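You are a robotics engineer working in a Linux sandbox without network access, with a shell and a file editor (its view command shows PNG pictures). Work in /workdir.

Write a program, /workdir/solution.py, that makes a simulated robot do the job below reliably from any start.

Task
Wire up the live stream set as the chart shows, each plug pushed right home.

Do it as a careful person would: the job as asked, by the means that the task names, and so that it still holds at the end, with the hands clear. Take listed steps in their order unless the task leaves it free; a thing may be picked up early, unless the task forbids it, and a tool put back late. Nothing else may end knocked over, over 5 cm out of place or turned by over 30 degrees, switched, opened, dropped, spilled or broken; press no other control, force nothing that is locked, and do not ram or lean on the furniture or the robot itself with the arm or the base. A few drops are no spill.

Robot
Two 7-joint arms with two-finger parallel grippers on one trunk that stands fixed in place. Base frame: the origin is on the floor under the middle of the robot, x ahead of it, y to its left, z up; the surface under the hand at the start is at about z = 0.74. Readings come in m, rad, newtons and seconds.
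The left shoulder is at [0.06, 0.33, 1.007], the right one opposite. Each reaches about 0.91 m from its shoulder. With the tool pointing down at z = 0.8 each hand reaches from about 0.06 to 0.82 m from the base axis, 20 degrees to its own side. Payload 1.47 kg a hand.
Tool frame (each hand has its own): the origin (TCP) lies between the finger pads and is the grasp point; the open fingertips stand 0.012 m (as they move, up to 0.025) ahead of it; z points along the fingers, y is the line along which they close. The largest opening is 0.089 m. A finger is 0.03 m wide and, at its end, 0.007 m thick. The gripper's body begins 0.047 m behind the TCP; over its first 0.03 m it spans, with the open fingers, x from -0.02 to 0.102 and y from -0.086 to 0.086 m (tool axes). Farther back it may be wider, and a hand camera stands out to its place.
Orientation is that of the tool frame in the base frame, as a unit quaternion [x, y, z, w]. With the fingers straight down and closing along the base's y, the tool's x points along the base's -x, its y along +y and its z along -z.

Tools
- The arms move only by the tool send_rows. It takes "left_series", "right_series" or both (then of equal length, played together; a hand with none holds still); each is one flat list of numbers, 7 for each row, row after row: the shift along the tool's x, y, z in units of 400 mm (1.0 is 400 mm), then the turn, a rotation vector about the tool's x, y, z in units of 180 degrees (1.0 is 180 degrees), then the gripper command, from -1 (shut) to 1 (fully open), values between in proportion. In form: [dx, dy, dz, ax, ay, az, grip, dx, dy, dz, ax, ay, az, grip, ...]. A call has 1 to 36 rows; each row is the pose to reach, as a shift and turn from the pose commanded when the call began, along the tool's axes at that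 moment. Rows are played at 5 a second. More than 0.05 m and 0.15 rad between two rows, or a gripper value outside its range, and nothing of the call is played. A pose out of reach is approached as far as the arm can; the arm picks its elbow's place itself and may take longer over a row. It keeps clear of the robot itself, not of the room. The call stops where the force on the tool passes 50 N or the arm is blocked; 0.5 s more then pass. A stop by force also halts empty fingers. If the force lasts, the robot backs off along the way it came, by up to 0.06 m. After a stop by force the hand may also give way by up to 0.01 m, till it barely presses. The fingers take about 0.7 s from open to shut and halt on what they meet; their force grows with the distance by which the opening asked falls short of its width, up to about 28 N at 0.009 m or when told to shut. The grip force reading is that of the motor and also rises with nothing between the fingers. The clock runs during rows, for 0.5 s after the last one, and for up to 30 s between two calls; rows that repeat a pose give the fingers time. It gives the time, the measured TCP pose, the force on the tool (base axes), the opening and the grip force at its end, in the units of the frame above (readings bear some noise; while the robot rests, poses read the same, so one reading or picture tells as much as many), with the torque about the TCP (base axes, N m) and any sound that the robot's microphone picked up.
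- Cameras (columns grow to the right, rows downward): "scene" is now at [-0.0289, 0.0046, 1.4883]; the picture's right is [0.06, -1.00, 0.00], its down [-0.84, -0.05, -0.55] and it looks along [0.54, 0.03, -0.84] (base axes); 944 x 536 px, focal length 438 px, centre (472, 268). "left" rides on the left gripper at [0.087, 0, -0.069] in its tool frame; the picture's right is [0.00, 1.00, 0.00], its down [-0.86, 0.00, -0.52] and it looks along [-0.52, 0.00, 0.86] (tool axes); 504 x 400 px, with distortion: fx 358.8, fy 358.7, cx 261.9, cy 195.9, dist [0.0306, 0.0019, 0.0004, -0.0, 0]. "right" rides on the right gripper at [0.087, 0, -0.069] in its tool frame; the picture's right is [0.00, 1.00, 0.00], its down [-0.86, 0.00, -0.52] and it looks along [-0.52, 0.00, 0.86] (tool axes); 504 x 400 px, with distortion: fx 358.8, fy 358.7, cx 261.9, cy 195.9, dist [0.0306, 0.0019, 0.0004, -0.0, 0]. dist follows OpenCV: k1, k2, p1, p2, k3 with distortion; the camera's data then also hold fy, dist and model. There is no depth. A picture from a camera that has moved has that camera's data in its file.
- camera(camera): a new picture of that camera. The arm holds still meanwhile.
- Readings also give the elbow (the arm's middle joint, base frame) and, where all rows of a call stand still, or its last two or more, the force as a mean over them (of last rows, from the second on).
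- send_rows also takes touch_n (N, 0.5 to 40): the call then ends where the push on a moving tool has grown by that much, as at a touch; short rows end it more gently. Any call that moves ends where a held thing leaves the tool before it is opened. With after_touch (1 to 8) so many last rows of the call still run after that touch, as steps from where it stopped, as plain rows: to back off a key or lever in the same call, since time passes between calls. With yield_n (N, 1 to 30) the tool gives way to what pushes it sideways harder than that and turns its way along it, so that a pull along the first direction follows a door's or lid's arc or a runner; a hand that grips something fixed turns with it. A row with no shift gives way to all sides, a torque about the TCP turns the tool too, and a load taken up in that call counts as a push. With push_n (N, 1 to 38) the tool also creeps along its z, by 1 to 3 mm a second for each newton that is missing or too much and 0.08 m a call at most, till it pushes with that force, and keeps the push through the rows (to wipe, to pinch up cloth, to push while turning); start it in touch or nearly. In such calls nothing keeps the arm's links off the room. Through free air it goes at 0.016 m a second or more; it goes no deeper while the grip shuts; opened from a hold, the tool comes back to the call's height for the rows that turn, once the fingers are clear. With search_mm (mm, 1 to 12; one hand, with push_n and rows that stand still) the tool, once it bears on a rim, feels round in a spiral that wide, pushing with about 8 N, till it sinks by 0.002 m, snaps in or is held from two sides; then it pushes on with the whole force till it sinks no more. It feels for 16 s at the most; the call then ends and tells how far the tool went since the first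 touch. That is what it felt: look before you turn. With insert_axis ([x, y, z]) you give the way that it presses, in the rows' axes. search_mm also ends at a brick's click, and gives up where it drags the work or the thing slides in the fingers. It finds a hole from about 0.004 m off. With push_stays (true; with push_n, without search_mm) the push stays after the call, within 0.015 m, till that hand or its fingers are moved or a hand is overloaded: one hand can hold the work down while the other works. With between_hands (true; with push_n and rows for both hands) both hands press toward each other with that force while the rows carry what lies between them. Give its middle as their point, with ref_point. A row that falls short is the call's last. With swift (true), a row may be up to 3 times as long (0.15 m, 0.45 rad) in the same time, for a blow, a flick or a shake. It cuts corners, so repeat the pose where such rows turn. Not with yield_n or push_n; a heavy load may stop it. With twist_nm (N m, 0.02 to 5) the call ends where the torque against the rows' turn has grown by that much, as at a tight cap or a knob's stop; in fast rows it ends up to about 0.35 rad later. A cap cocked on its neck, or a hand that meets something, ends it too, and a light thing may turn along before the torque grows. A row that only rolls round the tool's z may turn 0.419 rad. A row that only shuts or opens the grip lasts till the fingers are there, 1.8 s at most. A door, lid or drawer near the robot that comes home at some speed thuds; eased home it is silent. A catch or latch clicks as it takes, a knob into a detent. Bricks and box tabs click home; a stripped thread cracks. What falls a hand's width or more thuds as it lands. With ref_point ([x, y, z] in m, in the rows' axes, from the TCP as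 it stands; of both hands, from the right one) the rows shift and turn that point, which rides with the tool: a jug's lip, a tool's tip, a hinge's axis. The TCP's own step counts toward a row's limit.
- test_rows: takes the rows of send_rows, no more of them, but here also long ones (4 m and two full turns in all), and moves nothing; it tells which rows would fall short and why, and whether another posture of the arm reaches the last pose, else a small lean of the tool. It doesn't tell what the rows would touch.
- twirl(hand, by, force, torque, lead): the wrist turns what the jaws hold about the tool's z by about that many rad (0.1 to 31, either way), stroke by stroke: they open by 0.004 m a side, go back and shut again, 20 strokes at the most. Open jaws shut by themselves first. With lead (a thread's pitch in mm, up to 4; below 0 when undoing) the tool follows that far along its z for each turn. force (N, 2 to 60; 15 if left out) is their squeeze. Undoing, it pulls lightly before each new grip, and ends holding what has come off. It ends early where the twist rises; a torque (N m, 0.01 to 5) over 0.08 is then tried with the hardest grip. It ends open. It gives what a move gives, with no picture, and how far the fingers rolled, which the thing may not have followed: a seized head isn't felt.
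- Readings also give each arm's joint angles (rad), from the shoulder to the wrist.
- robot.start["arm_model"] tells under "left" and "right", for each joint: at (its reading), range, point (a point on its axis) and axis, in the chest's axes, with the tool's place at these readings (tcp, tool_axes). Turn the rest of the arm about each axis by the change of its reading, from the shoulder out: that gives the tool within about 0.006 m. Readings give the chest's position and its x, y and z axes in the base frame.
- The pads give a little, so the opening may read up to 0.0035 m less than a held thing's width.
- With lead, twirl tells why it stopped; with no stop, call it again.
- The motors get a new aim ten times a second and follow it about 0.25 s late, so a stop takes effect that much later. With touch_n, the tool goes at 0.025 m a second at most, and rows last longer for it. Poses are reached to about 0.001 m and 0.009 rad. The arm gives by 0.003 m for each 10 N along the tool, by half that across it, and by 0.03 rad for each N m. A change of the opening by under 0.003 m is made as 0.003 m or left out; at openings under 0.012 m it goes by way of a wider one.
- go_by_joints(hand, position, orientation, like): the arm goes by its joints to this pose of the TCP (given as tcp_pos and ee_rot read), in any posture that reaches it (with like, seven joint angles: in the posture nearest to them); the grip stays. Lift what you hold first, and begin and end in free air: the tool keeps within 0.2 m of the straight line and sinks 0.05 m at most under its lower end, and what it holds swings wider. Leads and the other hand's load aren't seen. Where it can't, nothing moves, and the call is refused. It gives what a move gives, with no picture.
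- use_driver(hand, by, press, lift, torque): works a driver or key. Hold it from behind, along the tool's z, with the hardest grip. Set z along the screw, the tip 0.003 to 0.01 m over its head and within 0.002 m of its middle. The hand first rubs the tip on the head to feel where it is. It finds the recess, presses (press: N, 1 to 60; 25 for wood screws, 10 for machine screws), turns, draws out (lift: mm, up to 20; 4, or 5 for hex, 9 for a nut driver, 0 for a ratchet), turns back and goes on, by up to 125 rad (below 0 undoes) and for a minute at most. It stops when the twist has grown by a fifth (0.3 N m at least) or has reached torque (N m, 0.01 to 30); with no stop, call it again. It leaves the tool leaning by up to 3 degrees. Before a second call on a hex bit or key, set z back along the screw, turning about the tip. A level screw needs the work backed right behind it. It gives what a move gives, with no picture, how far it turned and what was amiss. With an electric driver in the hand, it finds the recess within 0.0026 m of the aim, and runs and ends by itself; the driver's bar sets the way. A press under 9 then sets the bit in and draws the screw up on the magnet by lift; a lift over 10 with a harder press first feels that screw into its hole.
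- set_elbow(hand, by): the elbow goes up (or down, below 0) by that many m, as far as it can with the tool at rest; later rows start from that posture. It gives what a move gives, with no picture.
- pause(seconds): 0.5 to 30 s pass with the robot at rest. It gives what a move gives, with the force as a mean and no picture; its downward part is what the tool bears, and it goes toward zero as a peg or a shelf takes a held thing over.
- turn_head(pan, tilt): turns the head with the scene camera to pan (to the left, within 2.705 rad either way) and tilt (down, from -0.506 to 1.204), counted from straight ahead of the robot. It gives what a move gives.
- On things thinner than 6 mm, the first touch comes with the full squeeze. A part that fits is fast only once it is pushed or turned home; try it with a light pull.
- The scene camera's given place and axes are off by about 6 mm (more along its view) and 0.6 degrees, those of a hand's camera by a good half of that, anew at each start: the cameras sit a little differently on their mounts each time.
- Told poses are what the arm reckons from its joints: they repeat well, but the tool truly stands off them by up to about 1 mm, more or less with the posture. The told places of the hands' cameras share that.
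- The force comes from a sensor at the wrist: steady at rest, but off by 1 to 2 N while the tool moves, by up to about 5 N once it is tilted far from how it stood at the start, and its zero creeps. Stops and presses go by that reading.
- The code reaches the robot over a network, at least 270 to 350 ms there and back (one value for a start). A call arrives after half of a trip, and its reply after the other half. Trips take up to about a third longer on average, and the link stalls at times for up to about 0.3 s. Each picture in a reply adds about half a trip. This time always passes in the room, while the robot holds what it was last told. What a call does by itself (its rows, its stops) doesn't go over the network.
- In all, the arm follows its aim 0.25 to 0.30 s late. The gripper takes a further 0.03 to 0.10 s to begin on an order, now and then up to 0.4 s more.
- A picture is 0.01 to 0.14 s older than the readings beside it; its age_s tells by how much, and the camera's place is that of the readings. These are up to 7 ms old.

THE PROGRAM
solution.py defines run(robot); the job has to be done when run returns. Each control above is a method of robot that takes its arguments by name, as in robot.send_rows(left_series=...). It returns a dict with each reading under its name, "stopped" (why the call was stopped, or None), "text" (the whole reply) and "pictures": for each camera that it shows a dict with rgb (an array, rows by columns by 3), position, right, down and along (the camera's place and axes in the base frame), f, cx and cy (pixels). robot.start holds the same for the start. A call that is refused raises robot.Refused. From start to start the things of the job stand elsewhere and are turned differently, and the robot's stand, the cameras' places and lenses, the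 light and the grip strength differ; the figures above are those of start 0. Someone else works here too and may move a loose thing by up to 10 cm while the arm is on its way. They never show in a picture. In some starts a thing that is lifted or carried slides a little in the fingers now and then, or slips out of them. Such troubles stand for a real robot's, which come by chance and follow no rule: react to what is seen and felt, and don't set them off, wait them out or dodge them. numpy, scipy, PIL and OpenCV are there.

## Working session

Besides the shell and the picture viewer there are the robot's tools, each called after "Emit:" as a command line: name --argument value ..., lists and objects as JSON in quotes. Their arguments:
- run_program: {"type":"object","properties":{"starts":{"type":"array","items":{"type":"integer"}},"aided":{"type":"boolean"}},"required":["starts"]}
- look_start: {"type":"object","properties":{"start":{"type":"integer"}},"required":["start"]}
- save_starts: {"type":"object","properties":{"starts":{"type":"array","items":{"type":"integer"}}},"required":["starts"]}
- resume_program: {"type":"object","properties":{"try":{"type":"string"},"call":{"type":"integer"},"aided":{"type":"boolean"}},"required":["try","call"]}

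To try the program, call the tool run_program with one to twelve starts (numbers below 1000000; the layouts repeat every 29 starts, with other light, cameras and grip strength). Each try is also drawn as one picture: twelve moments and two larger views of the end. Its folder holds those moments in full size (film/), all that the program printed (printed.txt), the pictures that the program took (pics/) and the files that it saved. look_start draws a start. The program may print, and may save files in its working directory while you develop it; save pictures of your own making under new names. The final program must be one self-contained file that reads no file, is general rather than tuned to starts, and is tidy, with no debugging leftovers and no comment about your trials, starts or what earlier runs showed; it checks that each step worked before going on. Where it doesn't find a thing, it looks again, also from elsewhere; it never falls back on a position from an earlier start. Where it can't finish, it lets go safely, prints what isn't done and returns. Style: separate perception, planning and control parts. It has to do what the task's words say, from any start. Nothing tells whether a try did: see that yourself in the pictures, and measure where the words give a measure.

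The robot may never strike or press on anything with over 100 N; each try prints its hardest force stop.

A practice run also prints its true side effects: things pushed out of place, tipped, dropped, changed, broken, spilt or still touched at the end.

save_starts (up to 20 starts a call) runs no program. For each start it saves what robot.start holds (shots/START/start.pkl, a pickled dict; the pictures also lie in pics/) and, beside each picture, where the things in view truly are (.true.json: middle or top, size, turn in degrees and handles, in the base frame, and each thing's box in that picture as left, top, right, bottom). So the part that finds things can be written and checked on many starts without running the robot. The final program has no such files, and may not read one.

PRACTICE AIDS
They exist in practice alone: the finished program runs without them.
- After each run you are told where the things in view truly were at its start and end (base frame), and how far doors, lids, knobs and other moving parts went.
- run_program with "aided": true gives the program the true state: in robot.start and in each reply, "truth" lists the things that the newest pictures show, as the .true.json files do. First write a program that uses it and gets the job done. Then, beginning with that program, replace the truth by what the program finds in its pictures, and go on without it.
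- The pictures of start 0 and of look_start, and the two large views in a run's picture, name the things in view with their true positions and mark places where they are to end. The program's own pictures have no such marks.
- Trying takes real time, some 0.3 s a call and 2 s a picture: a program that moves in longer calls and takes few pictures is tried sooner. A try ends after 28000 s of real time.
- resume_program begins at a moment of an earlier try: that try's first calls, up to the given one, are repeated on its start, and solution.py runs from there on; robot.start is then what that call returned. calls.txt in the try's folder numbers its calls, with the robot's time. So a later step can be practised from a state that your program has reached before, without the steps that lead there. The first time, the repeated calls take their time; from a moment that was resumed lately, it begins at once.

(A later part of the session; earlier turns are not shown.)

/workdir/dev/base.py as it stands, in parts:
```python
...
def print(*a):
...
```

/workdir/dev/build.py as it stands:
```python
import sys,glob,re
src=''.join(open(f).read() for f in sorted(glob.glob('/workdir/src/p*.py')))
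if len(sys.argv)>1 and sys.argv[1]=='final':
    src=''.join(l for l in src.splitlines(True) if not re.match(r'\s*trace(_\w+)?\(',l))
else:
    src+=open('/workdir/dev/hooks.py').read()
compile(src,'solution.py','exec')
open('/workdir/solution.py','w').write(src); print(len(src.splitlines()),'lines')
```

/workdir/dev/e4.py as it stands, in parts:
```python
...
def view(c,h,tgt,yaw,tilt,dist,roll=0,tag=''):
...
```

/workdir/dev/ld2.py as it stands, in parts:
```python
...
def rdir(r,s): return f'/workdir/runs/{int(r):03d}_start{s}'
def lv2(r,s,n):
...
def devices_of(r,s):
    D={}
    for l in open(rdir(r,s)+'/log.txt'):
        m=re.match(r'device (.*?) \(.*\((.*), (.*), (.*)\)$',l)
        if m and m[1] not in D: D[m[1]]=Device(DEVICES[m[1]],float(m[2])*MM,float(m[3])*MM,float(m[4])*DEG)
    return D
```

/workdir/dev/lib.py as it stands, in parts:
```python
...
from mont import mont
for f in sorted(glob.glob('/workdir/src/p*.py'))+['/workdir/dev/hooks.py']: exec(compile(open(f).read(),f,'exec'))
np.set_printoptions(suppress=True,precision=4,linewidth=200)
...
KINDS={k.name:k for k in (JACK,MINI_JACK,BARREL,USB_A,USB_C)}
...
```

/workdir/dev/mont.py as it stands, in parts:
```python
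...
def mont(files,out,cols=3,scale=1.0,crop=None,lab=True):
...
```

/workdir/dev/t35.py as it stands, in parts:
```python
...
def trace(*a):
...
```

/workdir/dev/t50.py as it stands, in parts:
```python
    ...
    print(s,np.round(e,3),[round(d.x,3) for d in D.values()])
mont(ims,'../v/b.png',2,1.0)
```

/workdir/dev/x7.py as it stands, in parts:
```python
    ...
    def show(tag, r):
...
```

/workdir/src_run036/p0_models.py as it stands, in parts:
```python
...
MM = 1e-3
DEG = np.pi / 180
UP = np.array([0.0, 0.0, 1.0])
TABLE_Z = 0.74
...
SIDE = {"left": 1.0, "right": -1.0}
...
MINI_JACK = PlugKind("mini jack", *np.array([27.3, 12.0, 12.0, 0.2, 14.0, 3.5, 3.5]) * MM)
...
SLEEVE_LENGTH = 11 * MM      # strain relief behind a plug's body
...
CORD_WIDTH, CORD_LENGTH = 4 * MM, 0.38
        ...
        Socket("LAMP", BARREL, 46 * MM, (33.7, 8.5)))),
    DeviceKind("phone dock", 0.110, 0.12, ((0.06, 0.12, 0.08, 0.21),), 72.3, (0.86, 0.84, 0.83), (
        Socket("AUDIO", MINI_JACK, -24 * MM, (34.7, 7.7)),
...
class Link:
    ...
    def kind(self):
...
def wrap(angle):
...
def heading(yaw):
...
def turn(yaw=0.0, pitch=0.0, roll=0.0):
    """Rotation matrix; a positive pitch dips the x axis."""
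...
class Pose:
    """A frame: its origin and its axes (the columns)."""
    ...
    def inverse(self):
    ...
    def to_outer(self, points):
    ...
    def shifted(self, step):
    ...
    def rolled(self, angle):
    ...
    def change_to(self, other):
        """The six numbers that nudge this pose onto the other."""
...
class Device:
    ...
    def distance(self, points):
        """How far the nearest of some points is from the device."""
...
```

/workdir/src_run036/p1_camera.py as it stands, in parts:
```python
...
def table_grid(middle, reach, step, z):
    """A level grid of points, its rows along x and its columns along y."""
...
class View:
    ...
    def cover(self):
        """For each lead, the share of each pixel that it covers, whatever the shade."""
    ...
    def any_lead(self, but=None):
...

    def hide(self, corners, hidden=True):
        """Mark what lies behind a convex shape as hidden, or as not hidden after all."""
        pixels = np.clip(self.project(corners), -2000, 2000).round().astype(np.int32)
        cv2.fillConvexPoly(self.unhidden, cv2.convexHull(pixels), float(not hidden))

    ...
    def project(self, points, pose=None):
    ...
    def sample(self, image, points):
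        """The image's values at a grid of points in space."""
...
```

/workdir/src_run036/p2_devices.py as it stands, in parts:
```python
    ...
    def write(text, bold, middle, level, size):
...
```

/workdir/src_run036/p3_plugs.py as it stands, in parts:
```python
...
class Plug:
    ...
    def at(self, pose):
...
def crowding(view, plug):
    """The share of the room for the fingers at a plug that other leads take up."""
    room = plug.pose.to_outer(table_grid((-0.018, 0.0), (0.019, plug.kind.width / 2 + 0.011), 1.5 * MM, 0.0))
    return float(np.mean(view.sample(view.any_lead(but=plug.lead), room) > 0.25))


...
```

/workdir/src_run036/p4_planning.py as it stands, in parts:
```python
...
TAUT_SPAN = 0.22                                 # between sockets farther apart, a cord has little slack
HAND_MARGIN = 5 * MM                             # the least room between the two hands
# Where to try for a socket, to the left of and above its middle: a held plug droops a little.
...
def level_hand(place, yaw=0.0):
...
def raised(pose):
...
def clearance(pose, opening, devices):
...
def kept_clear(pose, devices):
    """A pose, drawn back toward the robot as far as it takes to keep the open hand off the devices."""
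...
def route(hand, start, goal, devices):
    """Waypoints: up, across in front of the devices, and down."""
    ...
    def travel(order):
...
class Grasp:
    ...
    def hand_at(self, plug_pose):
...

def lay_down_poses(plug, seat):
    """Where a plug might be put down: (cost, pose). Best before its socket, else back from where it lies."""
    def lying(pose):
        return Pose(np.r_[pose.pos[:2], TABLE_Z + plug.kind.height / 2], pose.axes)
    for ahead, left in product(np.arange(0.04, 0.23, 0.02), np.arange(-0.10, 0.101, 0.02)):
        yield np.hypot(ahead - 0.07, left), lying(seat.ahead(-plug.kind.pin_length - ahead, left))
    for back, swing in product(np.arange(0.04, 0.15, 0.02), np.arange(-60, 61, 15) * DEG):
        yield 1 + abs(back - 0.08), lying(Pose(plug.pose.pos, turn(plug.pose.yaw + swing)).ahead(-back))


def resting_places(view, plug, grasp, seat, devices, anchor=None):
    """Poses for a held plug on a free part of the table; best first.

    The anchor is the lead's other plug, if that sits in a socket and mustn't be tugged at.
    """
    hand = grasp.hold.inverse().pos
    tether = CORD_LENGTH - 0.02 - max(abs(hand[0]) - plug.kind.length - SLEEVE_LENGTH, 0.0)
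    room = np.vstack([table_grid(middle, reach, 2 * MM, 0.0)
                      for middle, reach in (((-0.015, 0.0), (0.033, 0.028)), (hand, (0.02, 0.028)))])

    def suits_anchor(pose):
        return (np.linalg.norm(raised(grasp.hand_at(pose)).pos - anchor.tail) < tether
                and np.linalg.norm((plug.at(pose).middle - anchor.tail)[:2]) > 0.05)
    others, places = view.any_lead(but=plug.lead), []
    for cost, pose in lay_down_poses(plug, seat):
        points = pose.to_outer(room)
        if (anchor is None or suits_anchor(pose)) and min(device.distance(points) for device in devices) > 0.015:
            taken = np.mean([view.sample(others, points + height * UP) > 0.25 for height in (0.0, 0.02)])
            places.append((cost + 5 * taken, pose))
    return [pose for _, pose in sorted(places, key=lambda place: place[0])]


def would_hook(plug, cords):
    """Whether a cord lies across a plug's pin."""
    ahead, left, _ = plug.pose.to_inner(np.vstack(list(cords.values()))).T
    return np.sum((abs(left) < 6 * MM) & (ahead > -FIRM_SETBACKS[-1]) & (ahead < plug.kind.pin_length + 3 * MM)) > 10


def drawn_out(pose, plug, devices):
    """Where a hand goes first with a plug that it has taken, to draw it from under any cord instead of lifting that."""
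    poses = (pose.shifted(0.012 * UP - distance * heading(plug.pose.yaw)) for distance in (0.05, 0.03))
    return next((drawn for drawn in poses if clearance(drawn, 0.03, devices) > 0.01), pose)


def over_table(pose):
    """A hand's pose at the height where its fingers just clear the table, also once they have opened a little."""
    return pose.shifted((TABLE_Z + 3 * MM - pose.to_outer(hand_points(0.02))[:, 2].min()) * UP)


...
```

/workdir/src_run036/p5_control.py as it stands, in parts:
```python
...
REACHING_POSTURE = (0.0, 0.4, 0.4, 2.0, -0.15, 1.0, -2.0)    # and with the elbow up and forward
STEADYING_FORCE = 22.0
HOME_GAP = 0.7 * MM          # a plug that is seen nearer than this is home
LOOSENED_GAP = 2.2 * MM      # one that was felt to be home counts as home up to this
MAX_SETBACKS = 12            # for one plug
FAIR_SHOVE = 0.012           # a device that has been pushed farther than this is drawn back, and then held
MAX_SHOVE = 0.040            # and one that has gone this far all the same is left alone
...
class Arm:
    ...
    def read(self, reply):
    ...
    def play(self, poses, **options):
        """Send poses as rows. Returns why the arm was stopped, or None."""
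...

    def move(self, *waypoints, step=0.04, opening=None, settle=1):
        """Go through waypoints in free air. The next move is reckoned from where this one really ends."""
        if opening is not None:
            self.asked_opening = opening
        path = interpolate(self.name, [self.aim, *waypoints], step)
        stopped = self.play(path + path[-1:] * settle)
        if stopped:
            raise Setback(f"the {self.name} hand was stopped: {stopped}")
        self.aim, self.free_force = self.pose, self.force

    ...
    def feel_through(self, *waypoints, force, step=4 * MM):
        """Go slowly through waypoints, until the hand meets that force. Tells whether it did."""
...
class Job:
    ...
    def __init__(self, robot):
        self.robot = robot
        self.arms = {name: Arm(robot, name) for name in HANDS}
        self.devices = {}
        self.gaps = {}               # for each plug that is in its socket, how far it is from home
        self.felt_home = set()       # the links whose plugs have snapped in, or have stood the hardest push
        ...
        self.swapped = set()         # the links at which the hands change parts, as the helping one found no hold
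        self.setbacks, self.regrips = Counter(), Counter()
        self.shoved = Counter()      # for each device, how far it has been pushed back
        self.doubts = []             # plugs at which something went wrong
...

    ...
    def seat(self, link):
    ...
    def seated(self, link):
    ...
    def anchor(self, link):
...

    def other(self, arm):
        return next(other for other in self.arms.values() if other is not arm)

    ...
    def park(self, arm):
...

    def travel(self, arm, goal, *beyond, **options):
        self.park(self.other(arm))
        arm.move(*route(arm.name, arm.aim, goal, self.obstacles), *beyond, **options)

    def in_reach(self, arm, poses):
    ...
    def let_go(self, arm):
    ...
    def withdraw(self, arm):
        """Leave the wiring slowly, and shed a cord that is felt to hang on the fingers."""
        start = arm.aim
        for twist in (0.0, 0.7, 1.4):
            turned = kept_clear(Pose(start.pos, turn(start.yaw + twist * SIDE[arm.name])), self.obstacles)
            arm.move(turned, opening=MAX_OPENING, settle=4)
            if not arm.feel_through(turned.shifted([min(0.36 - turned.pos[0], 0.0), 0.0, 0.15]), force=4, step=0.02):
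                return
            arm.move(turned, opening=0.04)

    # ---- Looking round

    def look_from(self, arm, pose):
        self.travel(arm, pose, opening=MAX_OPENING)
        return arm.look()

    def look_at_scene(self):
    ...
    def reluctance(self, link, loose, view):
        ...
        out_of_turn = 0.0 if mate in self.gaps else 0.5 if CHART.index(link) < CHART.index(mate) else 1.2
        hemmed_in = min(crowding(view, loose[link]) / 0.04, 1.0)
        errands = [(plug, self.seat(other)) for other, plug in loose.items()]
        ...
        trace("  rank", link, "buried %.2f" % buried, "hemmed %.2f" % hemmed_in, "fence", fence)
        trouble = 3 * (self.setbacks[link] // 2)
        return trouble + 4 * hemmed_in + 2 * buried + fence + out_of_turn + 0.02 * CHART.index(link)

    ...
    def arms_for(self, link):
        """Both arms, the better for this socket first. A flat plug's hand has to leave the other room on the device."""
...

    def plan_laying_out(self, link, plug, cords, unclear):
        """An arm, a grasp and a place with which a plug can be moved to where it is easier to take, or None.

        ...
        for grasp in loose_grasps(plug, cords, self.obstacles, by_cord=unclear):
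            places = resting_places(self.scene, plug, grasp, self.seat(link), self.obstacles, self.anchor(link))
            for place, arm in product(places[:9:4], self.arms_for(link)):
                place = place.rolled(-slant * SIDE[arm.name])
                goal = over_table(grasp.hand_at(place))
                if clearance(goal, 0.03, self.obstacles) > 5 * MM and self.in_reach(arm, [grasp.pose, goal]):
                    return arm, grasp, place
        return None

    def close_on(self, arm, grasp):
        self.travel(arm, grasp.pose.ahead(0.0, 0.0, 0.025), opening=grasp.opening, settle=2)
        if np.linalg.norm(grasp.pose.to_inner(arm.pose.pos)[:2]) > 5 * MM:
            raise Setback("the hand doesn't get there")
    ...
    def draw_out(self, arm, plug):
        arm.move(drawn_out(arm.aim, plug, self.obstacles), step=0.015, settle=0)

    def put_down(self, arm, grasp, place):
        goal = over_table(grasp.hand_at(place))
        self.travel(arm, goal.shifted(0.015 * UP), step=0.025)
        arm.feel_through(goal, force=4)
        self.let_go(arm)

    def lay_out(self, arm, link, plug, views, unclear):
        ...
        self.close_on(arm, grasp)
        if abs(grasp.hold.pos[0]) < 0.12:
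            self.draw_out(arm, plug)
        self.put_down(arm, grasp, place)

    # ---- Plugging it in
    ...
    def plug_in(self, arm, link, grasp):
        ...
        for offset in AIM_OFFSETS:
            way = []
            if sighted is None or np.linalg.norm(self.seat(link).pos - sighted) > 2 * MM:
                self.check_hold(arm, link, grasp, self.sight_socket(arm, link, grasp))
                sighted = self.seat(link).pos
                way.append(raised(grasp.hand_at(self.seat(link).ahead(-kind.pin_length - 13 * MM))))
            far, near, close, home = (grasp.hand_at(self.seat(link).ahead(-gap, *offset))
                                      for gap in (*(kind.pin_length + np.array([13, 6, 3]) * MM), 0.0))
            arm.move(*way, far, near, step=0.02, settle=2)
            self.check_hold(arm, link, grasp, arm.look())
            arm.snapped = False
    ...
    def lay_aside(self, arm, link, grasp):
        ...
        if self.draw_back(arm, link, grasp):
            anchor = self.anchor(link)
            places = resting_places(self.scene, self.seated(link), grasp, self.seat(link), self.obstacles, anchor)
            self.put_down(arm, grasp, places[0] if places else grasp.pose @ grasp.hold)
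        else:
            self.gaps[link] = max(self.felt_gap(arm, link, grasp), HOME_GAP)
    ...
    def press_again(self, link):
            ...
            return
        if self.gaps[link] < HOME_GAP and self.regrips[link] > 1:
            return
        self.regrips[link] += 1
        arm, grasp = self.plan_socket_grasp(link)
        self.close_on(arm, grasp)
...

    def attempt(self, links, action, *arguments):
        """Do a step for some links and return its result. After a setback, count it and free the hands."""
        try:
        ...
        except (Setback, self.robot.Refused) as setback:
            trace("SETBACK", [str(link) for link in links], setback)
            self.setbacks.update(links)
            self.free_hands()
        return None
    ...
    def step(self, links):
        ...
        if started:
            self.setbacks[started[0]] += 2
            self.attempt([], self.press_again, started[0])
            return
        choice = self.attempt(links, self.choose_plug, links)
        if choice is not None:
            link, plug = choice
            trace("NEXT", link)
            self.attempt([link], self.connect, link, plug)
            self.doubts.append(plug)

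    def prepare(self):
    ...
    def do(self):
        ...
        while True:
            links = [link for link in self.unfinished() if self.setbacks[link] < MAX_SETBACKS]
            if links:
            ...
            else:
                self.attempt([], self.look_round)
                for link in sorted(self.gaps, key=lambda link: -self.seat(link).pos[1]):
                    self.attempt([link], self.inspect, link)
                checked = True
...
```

```bash
cd /workdir && python3 - <<'EOF'
import re
def sub(path, old, new):
    s=open(path).read(); assert s.count(old)==1,(s.count(old),old); open(path,'w').write(s.replace(old,new))
P4='src/p4_planning.py'; P5='src/p5_control.py'; P3='src/p3_plugs.py'
s=open(P4).read()
a=s.index('def lay_down_poses'); b=s.index('def would_hook')
s=s[:a]+'''def lay_down_poses(plug, seat):
    """Where a plug might be put down: (cost, pose). Best before its socket, else back from where it lies."""
    def lying(place, yaw):
        return Pose(np.r_[place[:2], TABLE_Z + plug.kind.height / 2], turn(yaw))
    for ahead, left, swing in product(np.arange(0.04, 0.27, 0.02), np.arange(-0.16, 0.161, 0.02), (0.0, 0.7, -0.7)):
        place = seat.to_outer([-plug.kind.pin_length - ahead, left, 0.0])
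        yield np.hypot(ahead - 0.07, left) + 0.06 * abs(swing), lying(place, seat.yaw + swing)
    for back, swing in product(np.arange(0.04, 0.15, 0.02), np.arange(-60, 61, 15) * DEG):
        pose = lying(plug.pose.pos, plug.pose.yaw + swing).ahead(-back)
        yield 0.35 + abs(back - 0.08) + 0.06 * abs(wrap(pose.yaw - seat.yaw)), pose


def resting_places(view, plug, grasp, seat, devices, anchor=None):
    """Poses for a held plug on a free part of the table; best first.

    The anchor is the lead's other plug, if that sits in a socket and mustn't be tugged at.
    """
    hand = grasp.hold.inverse().pos
    slack = max(abs(hand[0]) - plug.kind.length - SLEEVE_LENGTH, 0.0)        # the more, the more the plug strays
    areas = (((-0.015 - 0.2 * slack, 0.0), np.add((0.033, 0.028), 0.2 * slack)), (hand, (0.02, 0.028)))
    room = np.hstack([table_grid(middle, reach, 2 * MM, 0.0).reshape(1, -1, 3) for middle, reach in areas])
    table_edge = np.mean([device.x for device in devices]) - FREE_DEPTH

    def suits_anchor(pose):
        return (np.linalg.norm(raised(grasp.hand_at(pose)).pos - anchor.tail) < CORD_LENGTH - slack - 0.02
                and np.linalg.norm((plug.at(pose).middle - anchor.tail)[:2]) > 0.05)
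    others, places = view.any_lead(but=plug.lead), []
    for cost, pose in lay_down_poses(plug, seat):
        points = pose.to_outer(room)
        if ((anchor is None or suits_anchor(pose)) and points[..., 0].min() > table_edge
                and min(device.distance(points) for device in devices) > 0.015):
            taken = np.sum([view.sample(others, points + height * UP) > 0.25 for height in (0.0, 0.02)])
            places.append((cost + taken / 250, pose))
    return [pose for _, pose in sorted(places, key=lambda place: place[0])]


def spread_out(poses):
    """Of some poses, those that aren't much like an earlier one."""
    kept = []
    for pose in poses:
        if all(np.linalg.norm(pose.change_to(other) / ([0.035] * 3 + [0.4] * 3)) > 1 for other in kept):
            kept.append(pose)
            yield pose


'''+s[b:]
open(P4,'w').write(s)
sub(P4,'''HAND_MARGIN = 5 * MM ''','''FREE_DEPTH = 0.31                                # of the table, before the row of devices
HAND_MARGIN = 5 * MM ''')
sub(P4,'''def drawn_out(pose, plug, devices):
    """Where a hand goes first with a plug that it has taken, to draw it from under any cord instead of lifting that."""
    poses = (pose.shifted(0.012 * UP - distance * heading(plug.pose.yaw)) for distance in (0.05, 0.03))
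''','''def drawn_out(pose, plug, devices):
    """Where a hand goes first with a plug, to draw it from under any cord instead of lifting that."""
    distances = (0.05, 0.03) if np.linalg.norm(pose.pos - plug.pose.pos) < 0.12 else ()
    poses = (pose.shifted(0.012 * UP - distance * heading(plug.pose.yaw)) for distance in distances)
''')

sub(P5,'''MAX_SETBACKS = 12            # for one plug
''','''MAX_FETCHES, MAX_REGRIPS = 14, 8     # how often one plug is taken up from the table, and in its socket
''')
sub(P5,'''STEADYING_FORCE = 22.0
''','''STEADYING_FORCE = 22.0
SNAG_FORCE, BUMP_FORCE = 4.0, 15.0   # a cord has caught on another; the hand has met something solid
''')
sub(P5,'''    def move(self, *waypoints, step=0.04, opening=None, settle=1):''','''    def move(self, *waypoints, step=0.04, opening=None, settle=1, **options):''')
sub(P5,'''        stopped = self.play(path + path[-1:] * settle)''','''        stopped = self.play(path + path[-1:] * settle, **options)''')
sub(P5,'''        self.setbacks, self.regrips = Counter(), Counter()''','''        self.fetches, self.regrips = Counter(), Counter()''')
sub(P5,'''    def other(self, arm):
''','''    def has_tries_left(self, link):
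        return self.regrips[link] < MAX_REGRIPS if link in self.gaps else self.fetches[link] < MAX_FETCHES

    def other(self, arm):
''')
sub(P5,'''    def travel(self, arm, goal, *beyond, **options):
        self.park(self.other(arm))
        arm.move(*route(arm.name, arm.aim, goal, self.obstacles), *beyond, **options)
''','''    def travel(self, arm, goal, **options):
        self.park(self.other(arm))
        arm.move(*route(arm.name, arm.aim, goal, self.obstacles), **options)
''')
sub(P5,"trouble = 3 * (self.setbacks[link] // 2)","trouble = 3 * (self.fetches[link] // 2)")
sub(P5,'''            places = resting_places(self.scene, plug, grasp, self.seat(link), self.obstacles, self.anchor(link))
            for place, arm in product(places[:9:4], self.arms_for(link)):
                place = place.rolled(-slant * SIDE[arm.name])
                goal = over_table(grasp.hand_at(place))
                if clearance(goal, 0.03, self.obstacles) > 5 * MM and self.in_reach(arm, [grasp.pose, goal]):
                    return arm, grasp, place
        return None
''','''            drawn = drawn_out(grasp.pose, plug, self.obstacles)
            taking = [raised(grasp.pose), grasp.pose, drawn, raised(drawn)]
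            places = resting_places(self.scene, plug, grasp, self.seat(link), self.obstacles, self.anchor(link))
            arms = [arm for arm in self.arms_for(link) if places and self.in_reach(arm, taking)]
            for place, arm in product(islice(spread_out(places), 8), arms):
                place = place.rolled(-slant * SIDE[arm.name])
                goal = over_table(grasp.hand_at(place))
                if clearance(goal, 0.03, self.obstacles) > 5 * MM and self.in_reach(arm, [*taking, raised(goal), goal]):
                    return arm, grasp, place
        return None
''')
sub(P5,'''        self.travel(arm, grasp.pose.ahead(0.0, 0.0, 0.025), opening=grasp.opening, settle=2)
''','''        hover = grasp.pose.ahead(0.0, 0.0, 0.025)
        self.travel(arm, raised(hover), opening=grasp.opening, settle=0)
        arm.move(hover, step=0.02, touch_n=BUMP_FORCE)
''')
sub(P5,'''        arm.move(drawn_out(arm.aim, plug, self.obstacles), step=0.015, settle=0)

    def put_down(self, arm, grasp, place):
        goal = over_table(grasp.hand_at(place))
        self.travel(arm, goal.shifted(0.015 * UP), step=0.025)
        arm.feel_through(goal, force=4)
        self.let_go(arm)
''','''        start = arm.aim
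        if arm.feel_through(drawn_out(start, plug, self.obstacles), force=SNAG_FORCE):
            trace("  SNAG in drawing out")
            arm.move(backed_off(arm.aim, start), step=0.01, settle=0)

    def put_down(self, arm, grasp, place):
        """Carry a plug to a place and leave it there. If its cord snags on the way, leave it short of that."""
        start, goal = arm.aim, over_table(grasp.hand_at(place))
        if arm.feel_through(*route(arm.name, start, goal, self.obstacles)[:-1], force=SNAG_FORCE, step=0.02):
            trace("  SNAG in carrying")
            goal = kept_clear(over_table(backed_off(arm.aim, start)), self.obstacles)
        arm.feel_through(goal, force=SNAG_FORCE)
        self.let_go(arm)
''')
sub(P4,'''def over_table(pose):''','''def backed_off(pose, start):
    """A pose a little back toward where the hand came from."""
    way = start.pos - pose.pos
    return pose.shifted(way * 0.03 / max(np.linalg.norm(way), 0.03))


def over_table(pose):''')
sub(P5,'''        if abs(grasp.hold.pos[0]) < 0.12:
            self.draw_out(arm, plug)
        self.put_down(arm, grasp, place)
''','''        self.draw_out(arm, plug)
        self.put_down(arm, grasp, place)
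''')
sub(P5,'''            way = []
            if sighted is None''','''            if sighted is None''')
sub(P5,'''                way.append(raised(grasp.hand_at(self.seat(link).ahead(-kind.pin_length - 13 * MM))))
''','''                arm.move(raised(grasp.hand_at(self.seat(link).ahead(-kind.pin_length - 13 * MM))), step=0.02, settle=0)
''')
sub(P5,'''            arm.move(*way, far, near, step=0.02, settle=2)
''','''            arm.move(far, near, step=0.02, touch_n=BUMP_FORCE)
''')
sub(P5,'''        if self.gaps[link] < HOME_GAP and self.regrips[link] > 1:
            return
        self.regrips[link] += 1
''','''        if self.gaps[link] < HOME_GAP and self.regrips[link] > 2:
            return
''')
sub(P5,'''    def attempt(self, links, action, *arguments):
        """Do a step for some links and return its result. After a setback, count it and free the hands."""''','''    def attempt(self, action, *arguments):
        """Do a step and return its result. After a setback, free the hands."""''')
sub(P5,'''            trace("SETBACK", [str(link) for link in links], setback)
            self.setbacks.update(links)
''','''            trace("SETBACK", [str(argument)[:40] for argument in arguments[:1]], setback)
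''')
sub(P5,'''            self.setbacks[started[0]] += 2
            self.attempt([], self.press_again, started[0])
            return
        choice = self.attempt(links, self.choose_plug, links)
        if choice is not None:
            link, plug = choice
            trace("NEXT", link)
            self.attempt([link], self.connect, link, plug)
            self.doubts.append(plug)
''','''            self.regrips[started[0]] += 1
            self.attempt(self.press_again, started[0])
            return
        choice = self.attempt(self.choose_plug, links)
        if choice is None:
            self.fetches.update(links)
            return
        link, plug = choice
        trace("NEXT", link)
        self.attempt(self.connect, link, plug)
        self.fetches[link] += 1
        self.doubts.append(plug)
''')
sub(P5,"if self.setbacks[link] < MAX_SETBACKS]","if self.has_tries_left(link)]")
sub(P5,"self.attempt([], self.look_round)","self.attempt(self.look_round)")
sub(P5,"self.attempt([link], self.inspect, link)","self.attempt(self.inspect, link)")
EOF
grep -n "setbacks\|as setback" src/*.py; python3 dev/build.py
```

```text
src/p5_control.py:728:        except (Setback, self.robot.Refused) as setback:
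2188 lines
```

```bash
cd /workdir && cat > dev/ed.py <<'EOF'
def sub(path, old, new):
    s=open(path).read(); assert s.count(old)==1,(s.count(old),old); open(path,'w').write(s.replace(old,new))
P0,P1,P2,P3,P4,P5=['/workdir/src/'+n+'.py' for n in 'p0_models p1_camera p2_devices p3_plugs p4_planning p5_control'.split()]
EOF
cd dev && python3 - <<'EOF'
from ed import *
sub(P5,'''    def plan_laying_out(self, link, plug, cords, unclear):''','''    def places_for(self, link, plug, grasp):
        places = resting_places(self.scene, plug, grasp, self.seat(link), self.obstacles, self.anchor(link))
        return list(islice(spread_out(places), 8))

    def can_put_down(self, arm, grasp, place, before=()):
        goal = over_table(grasp.hand_at(place))
        return clearance(goal, 0.03, self.obstacles) > 5 * MM and self.in_reach(arm, [*before, raised(goal), goal])

    def plan_laying_out(self, link, plug, cords, unclear):''')
sub(P5,'''            places = resting_places(self.scene, plug, grasp, self.seat(link), self.obstacles, self.anchor(link))
            arms = [arm for arm in self.arms_for(link) if places and self.in_reach(arm, taking)]
            for place, arm in product(islice(spread_out(places), 8), arms):
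                place = place.rolled(-slant * SIDE[arm.name])
                goal = over_table(grasp.hand_at(place))
                if clearance(goal, 0.03, self.obstacles) > 5 * MM and self.in_reach(arm, [*taking, raised(goal), goal]):
''','''            places = self.places_for(link, plug, grasp)
            arms = [arm for arm in self.arms_for(link) if places and self.in_reach(arm, taking)]
            for place, arm in product(places, arms):
                place = place.rolled(-slant * SIDE[arm.name])
                if self.can_put_down(arm, grasp, place, taking):
''')
sub(P5,'''            anchor = self.anchor(link)
            places = resting_places(self.scene, self.seated(link), grasp, self.seat(link), self.obstacles, anchor)
            self.put_down(arm, grasp, places[0] if places else grasp.pose @ grasp.hold)
''','''            places = self.places_for(link, self.seated(link), grasp)
            place = next((place for place in places if self.can_put_down(arm, grasp, place)), grasp.pose @ grasp.hold)
            self.put_down(arm, grasp, place)
''')
sub(P5,'''        start, goal = arm.aim, over_table(grasp.hand_at(place))
''','''        start, goal = arm.aim, over_table(grasp.hand_at(place))
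        self.park(self.other(arm))
''')
sub(P5,"arm.move(far, near, step=0.02, touch_n=BUMP_FORCE)","arm.move(far, near, step=0.02, settle=2, touch_n=BUMP_FORCE)")
EOF
cat > t51.py <<'EOF'
from ld2 import *
ims=[]
for r,s,n,lead,dv,lab,anch,mid,yaw,hold in ((36,139,91,'green','phone dock','AUDIO',('mixer','LIVE'),(587.8,111.9),9.4,181),(36,139,100,'green','phone dock','AUDIO',('mixer','LIVE'),(457.9,154.7),-93,92),(36,139,107,'green','phone dock','AUDIO',('mixer','LIVE'),(527.9,-41.7),-41,38),(36,139,111,'green','phone dock','AUDIO',('mixer','LIVE'),(570,-90),-41,118)):
    v=lv2(r,s,n); D=devices_of(r,s)
    plug=Plug(lead,MINI_JACK,level_hand([mid[0]*MM,mid[1]*MM,0.746],yaw*DEG).ahead(0.0136))
    g=Grasp(plug.pose,0.02,level_hand([hold*MM,0,-0.019]),0,True,False)
    t=time.time()
    P=list(islice(spread_out(resting_places(v,plug,g,D[dv].seat(lab),list(D.values()),Plug(lead,MINI_JACK,D[anch[0]].seat(anch[1])))),8)); print(time.time()-t)
    im=cv2.resize(show(v),None,fx=2,fy=2)
    for i,p in enumerate(P):
        a,b=(2*v.project(p.to_outer([[0,0,0],[-hold*MM,0,0]]))).astype(int)
        cv2.arrowedLine(im,tuple(b.tolist()),tuple(a.tolist()),(0,0,0) if i else (255,0,255),1); cv2.putText(im,str(i),tuple(a.tolist()),0,0.4,(0,0,0),1)
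    ims.append(im[330:780,500:1250])
mont(ims,'../v/b.png',2,1.0)
EOF
python3 t51.py
```

```text
0.14295268058776855
0.2531437873840332
0.338162899017334
0.22180819511413574
```

View /workdir/v/b.png

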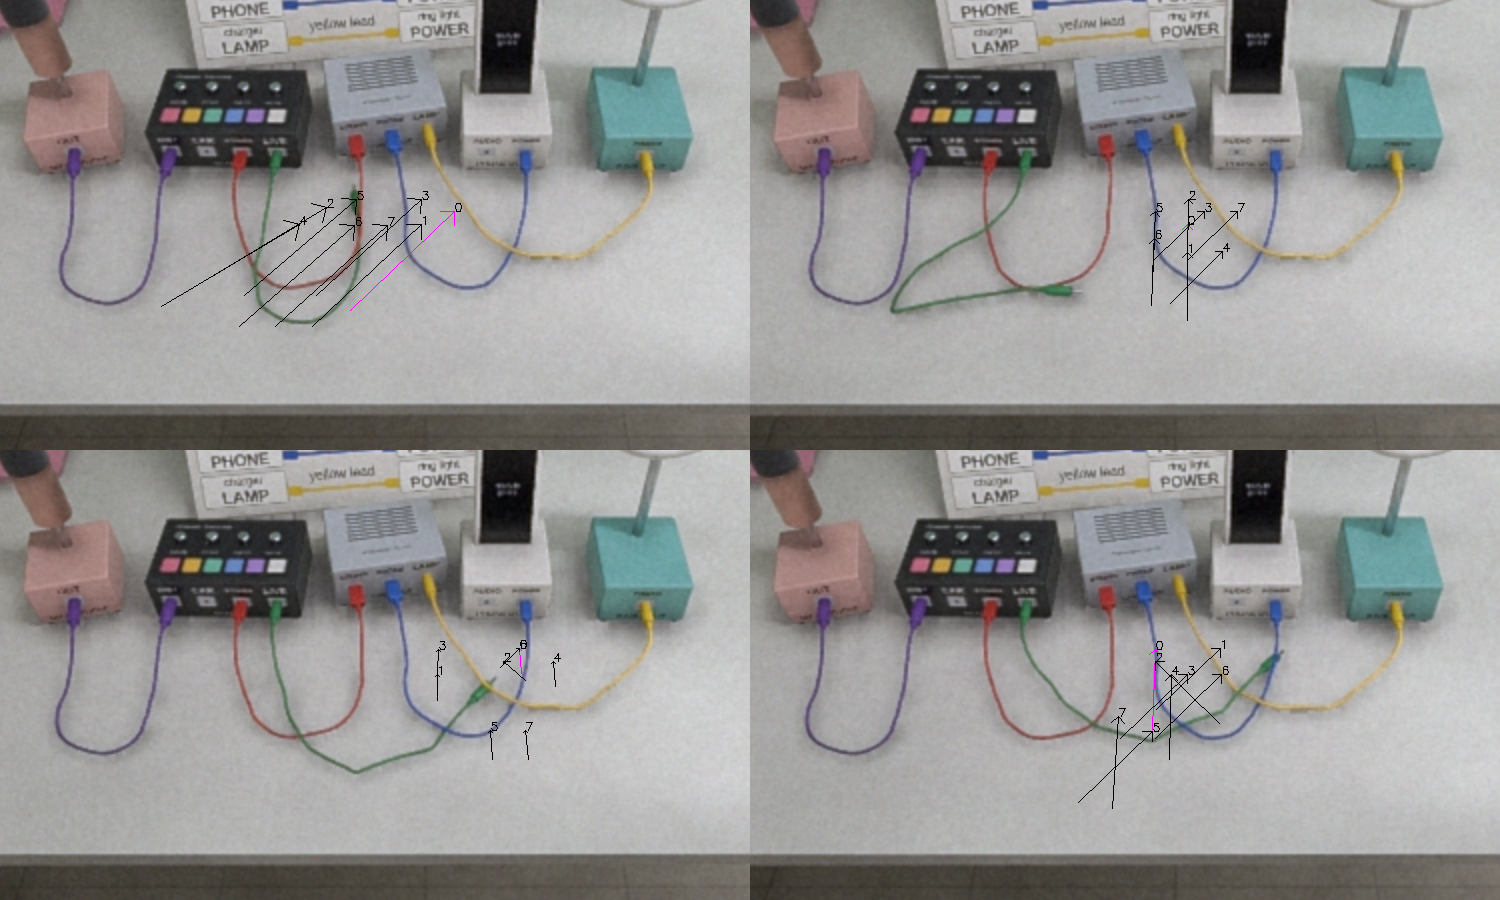

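```bash
cd /workdir/dev && cat > t52.py <<'EOF'
from ld2 import *
ims=[]
for r,s in ((36,139),(36,63),(36,150),(36,127),(32,148),(32,149),(31,142),(30,135),(36,153),(36,138),(31,143),(30,136)):
    ns=[int(l.split()[1]) for l in open(rdir(r,s)+'/log.txt') if re.match(r' *view \d+ scene',l)]
    v=lv2(r,s,ns[10])
    c=v.any_lead()
    im=np.zeros(c.shape+(3,),np.uint8); im[c>0.08]=(90,90,90); im[c>0.15]=(0,160,255); im[c>0.25]=(255,255,255)
    im=im[160:340,250:700].copy(); cv2.putText(im,str(s),(5,175),0,0.6,(0,0,255),2); ims.append(im)
mont(ims,'../v/b.png',3,1.15)
EOF
python3 t52.py
```

```text
(no output)
```

View /workdir/v/b.png

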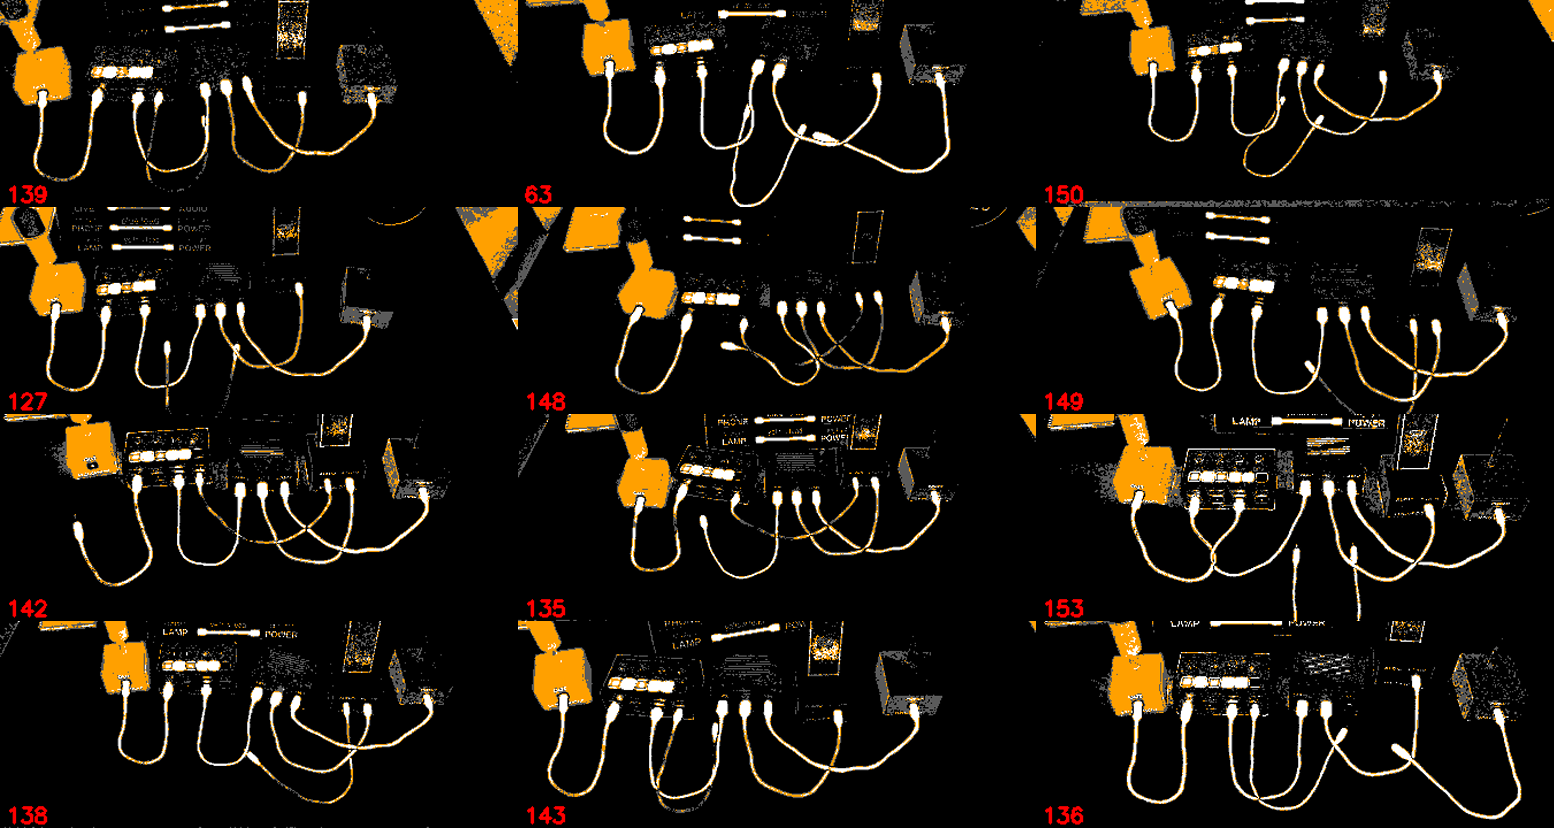

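```bash
cd /workdir/dev && python3 - <<'EOF'
from ed import *
sub(P1,'''    def hide(self, corners, hidden=True):''','''    def other_leads(self, lead):
        """1 where another lead than this one shows, however faintly."""
        others, own = (cv2.GaussianBlur(cover, (0, 0), 0.7) for cover in (self.any_lead(but=lead), self.cover[lead]))
        return np.float32(others > np.maximum(own, 0.07))

    def hide(self, corners, hidden=True):''')
sub(P4,"others, places = view.any_lead(but=plug.lead), []","others, places = view.other_leads(plug.lead), []")
sub(P4,"view.sample(others, points + height * UP) > 0.25 for","view.sample(others, points + height * UP) for")
sub(P4,"cost + taken / 250","cost + taken / 400")
EOF
cat > t53.py <<'EOF'
from ld2 import *
import glob
rows=[]
for d in sorted(glob.glob('/workdir/runs/03[0126]_*')):
    r,s=int(d.split('/')[-1][:3]),int(d.split('start')[-1])
    for l in open(d+'/log.txt'):
        if re.match(r' *view \d+ scene',l): n=int(l.split()[1])
        elif l.startswith('NEXT'): lead=l.split()[1]
        elif l.startswith('  examined ('): ex=eval(l[11:])
        elif l.startswith('  grasp '):
            v=lv2(r,s,n); k=KINDS[ex[0]]
            p=Plug(lead,k,level_hand((np.array(ex[1])+ex[4])*MM,ex[2]*DEG).ahead(k.length/2))
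            room = p.pose.to_outer(table_grid((-0.018, 0.0), (0.019, k.width / 2 + 0.011), 1.5 * MM, 0.0))
            rows.append((float(np.mean(v.sample(v.other_leads(lead),room))),crowding(v,p),re.search(r'(firm|LOOSE|BLOCKED) cost \S+',l)[0],r,s,n,lead))
print(len(rows))
for x in sorted(rows):
    if x[0]>0 or x[1]>0 or x[2]!='firm cost 1.0': print('%.3f %.3f'%x[:2],*x[2:])
EOF
python3 t53.py; python3 t51.py
```

```text
254
0.000 0.000 LOOSE cost 5.2 30 136 48 green
0.000 0.000 firm cost 2.2 36 138 28 red
0.000 0.000 firm cost 4.2 36 153 20 purple
0.000 0.000 firm cost 7.3 32 153 23 purple
0.000 0.001 firm cost 1.0 31 142 7 blue
0.000 0.002 firm cost 1.0 30 142 41 yellow
0.000 0.002 firm cost 1.0 32 138 57 blue
0.000 0.003 firm cost 1.0 36 153 29 red
0.000 0.004 firm cost 1.0 32 138 46 blue
0.000 0.004 firm cost 1.0 36 127 27 blue
0.000 0.006 firm cost 1.0 36 138 57 blue
0.000 0.006 firm cost 1.5 30 136 60 blue
0.000 0.009 firm cost 1.0 32 153 43 blue
0.000 0.012 firm cost 1.0 36 153 46 blue
0.000 0.012 firm cost 1.0 36 153 78 blue
0.000 0.014 firm cost 1.0 32 153 83 blue
0.001 0.000 firm cost 1.0 32 153 102 green
0.002 0.000 firm cost 4.0 32 149 76 green
0.002 0.000 firm cost 1.0 36 63 124 green
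0.008 0.000 firm cost 2.0 36 153 61 red
0.008 0.000 firm cost 6.5 31 139 117 green
0.009 0.000 firm cost 1.0 36 153 95 green
0.011 0.000 firm cost 5.8 31 138 67 green
0.014 0.000 firm cost 1.0 36 150 85 yellow
0.045 0.016 firm cost 1.3 30 136 89 green
0.048 0.017 firm cost 5.0 30 138 97 green
0.055 0.019 firm cost 6.0 32 138 92 green
0.062 0.019 LOOSE cost 6.0 31 139 105 green
0.064 0.021 firm cost 3.5 32 150 151 green
0.066 0.000 LOOSE cost 10.2 32 150 57 yellow
0.068 0.021 firm cost 5.0 36 138 98 green
0.070 0.035 LOOSE cost 3.8 31 143 104 green
0.071 0.026 firm cost 5.5 32 139 101 green
0.073 0.024 LOOSE cost 11.1 31 139 113 green
0.076 0.028 LOOSE cost 6.0 31 139 109 green
0.078 0.000 LOOSE cost 11.0 36 150 60 yellow
0.081 0.009 LOOSE cost 8.4 36 139 150 green
0.094 0.002 LOOSE cost 13.1 36 139 100 green
0.105 0.075 LOOSE cost 10.2 36 63 65 yellow
0.114 0.000 LOOSE cost 13.6 36 139 143 green
0.154 0.068 LOOSE cost 6.0 36 139 107 green
0.159 0.033 LOOSE cost 19.6 36 139 136 green
0.177 0.101 LOOSE cost 24.9 36 63 77 green
0.180 0.028 BLOCKED cost 30.5 36 139 129 green
0.180 0.106 LOOSE cost 8.7 36 127 88 green
0.196 0.085 LOOSE cost 6.8 32 149 92 green
0.228 0.129 LOOSE cost 20.6 36 63 84 green
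0.230 0.071 LOOSE cost 16.2 36 150 110 green
0.233 0.198 LOOSE cost 12.9 36 63 91 yellow
0.241 0.130 LOOSE cost 3.8 36 150 95 green
0.251 0.103 LOOSE cost 14.9 36 150 117 green
0.261 0.115 LOOSE cost 27.9 36 139 91 green
0.269 0.094 LOOSE cost 11.1 36 127 101 green
0.273 0.120 LOOSE cost 29.3 31 143 97 green
0.281 0.118 LOOSE cost 11.4 32 150 90 green
0.285 0.172 LOOSE cost 5.2 36 63 106 green
0.317 0.169 LOOSE cost 17.4 36 139 111 green
0.326 0.146 LOOSE cost 29.6 32 139 92 green
0.343 0.169 LOOSE cost 29.6 31 139 96 green
0.347 0.090 LOOSE cost 7.9 36 139 120 green
0.13293695449829102
0.26592540740966797
0.3431990146636963
0.22608613967895508
```

View /workdir/v/b.png

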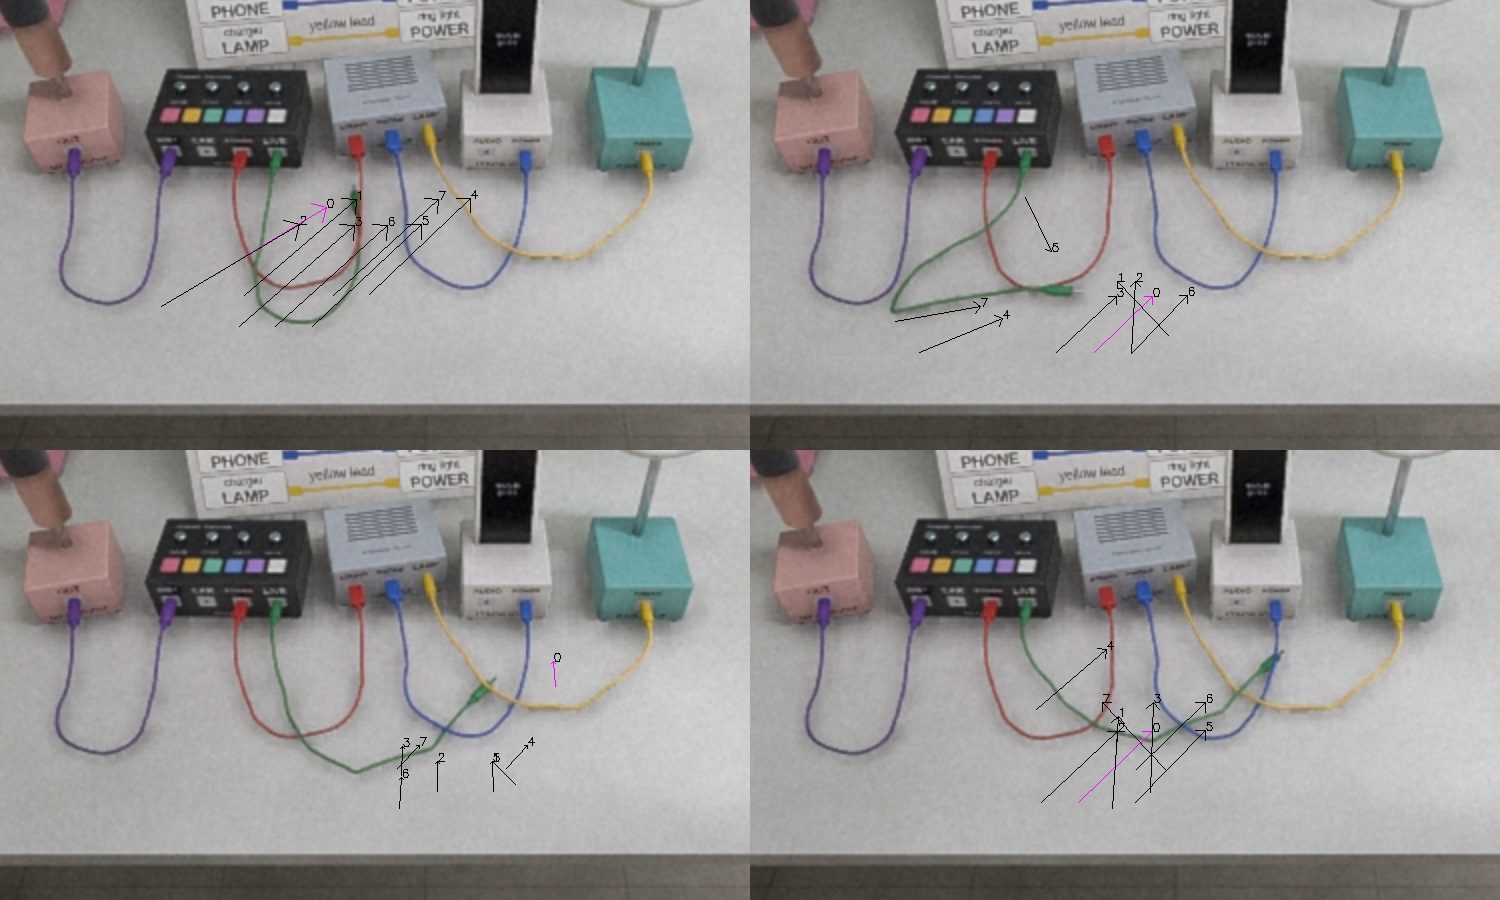

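```bash
cd /workdir/dev && python3 - <<'EOF'
from ed import *
sub(P3,"return float(np.mean(view.sample(view.any_lead(but=plug.lead), room) > 0.25))","return float(np.mean(view.sample(view.other_leads(plug.lead), room)))")
sub(P5,"crowding(view, loose[link]) / 0.04","crowding(view, loose[link]) / 0.1")
sub(P4,'''    areas = (((-0.015 - 0.2 * slack, 0.0), np.add((0.033, 0.028), 0.2 * slack)), (hand, (0.02, 0.028)))
''','''    areas = (((-0.015 - 0.2 * slack, 0.0), np.add((0.033, 0.028), 0.2 * slack)),     # about the plug,
             ((-0.075, 0.0), (0.027, 0.008)), (hand, (0.02, 0.028)))                 # its cord and the fingers
''')
EOF
cd .. && python3 dev/build.py
```

```text
2202 lines
```

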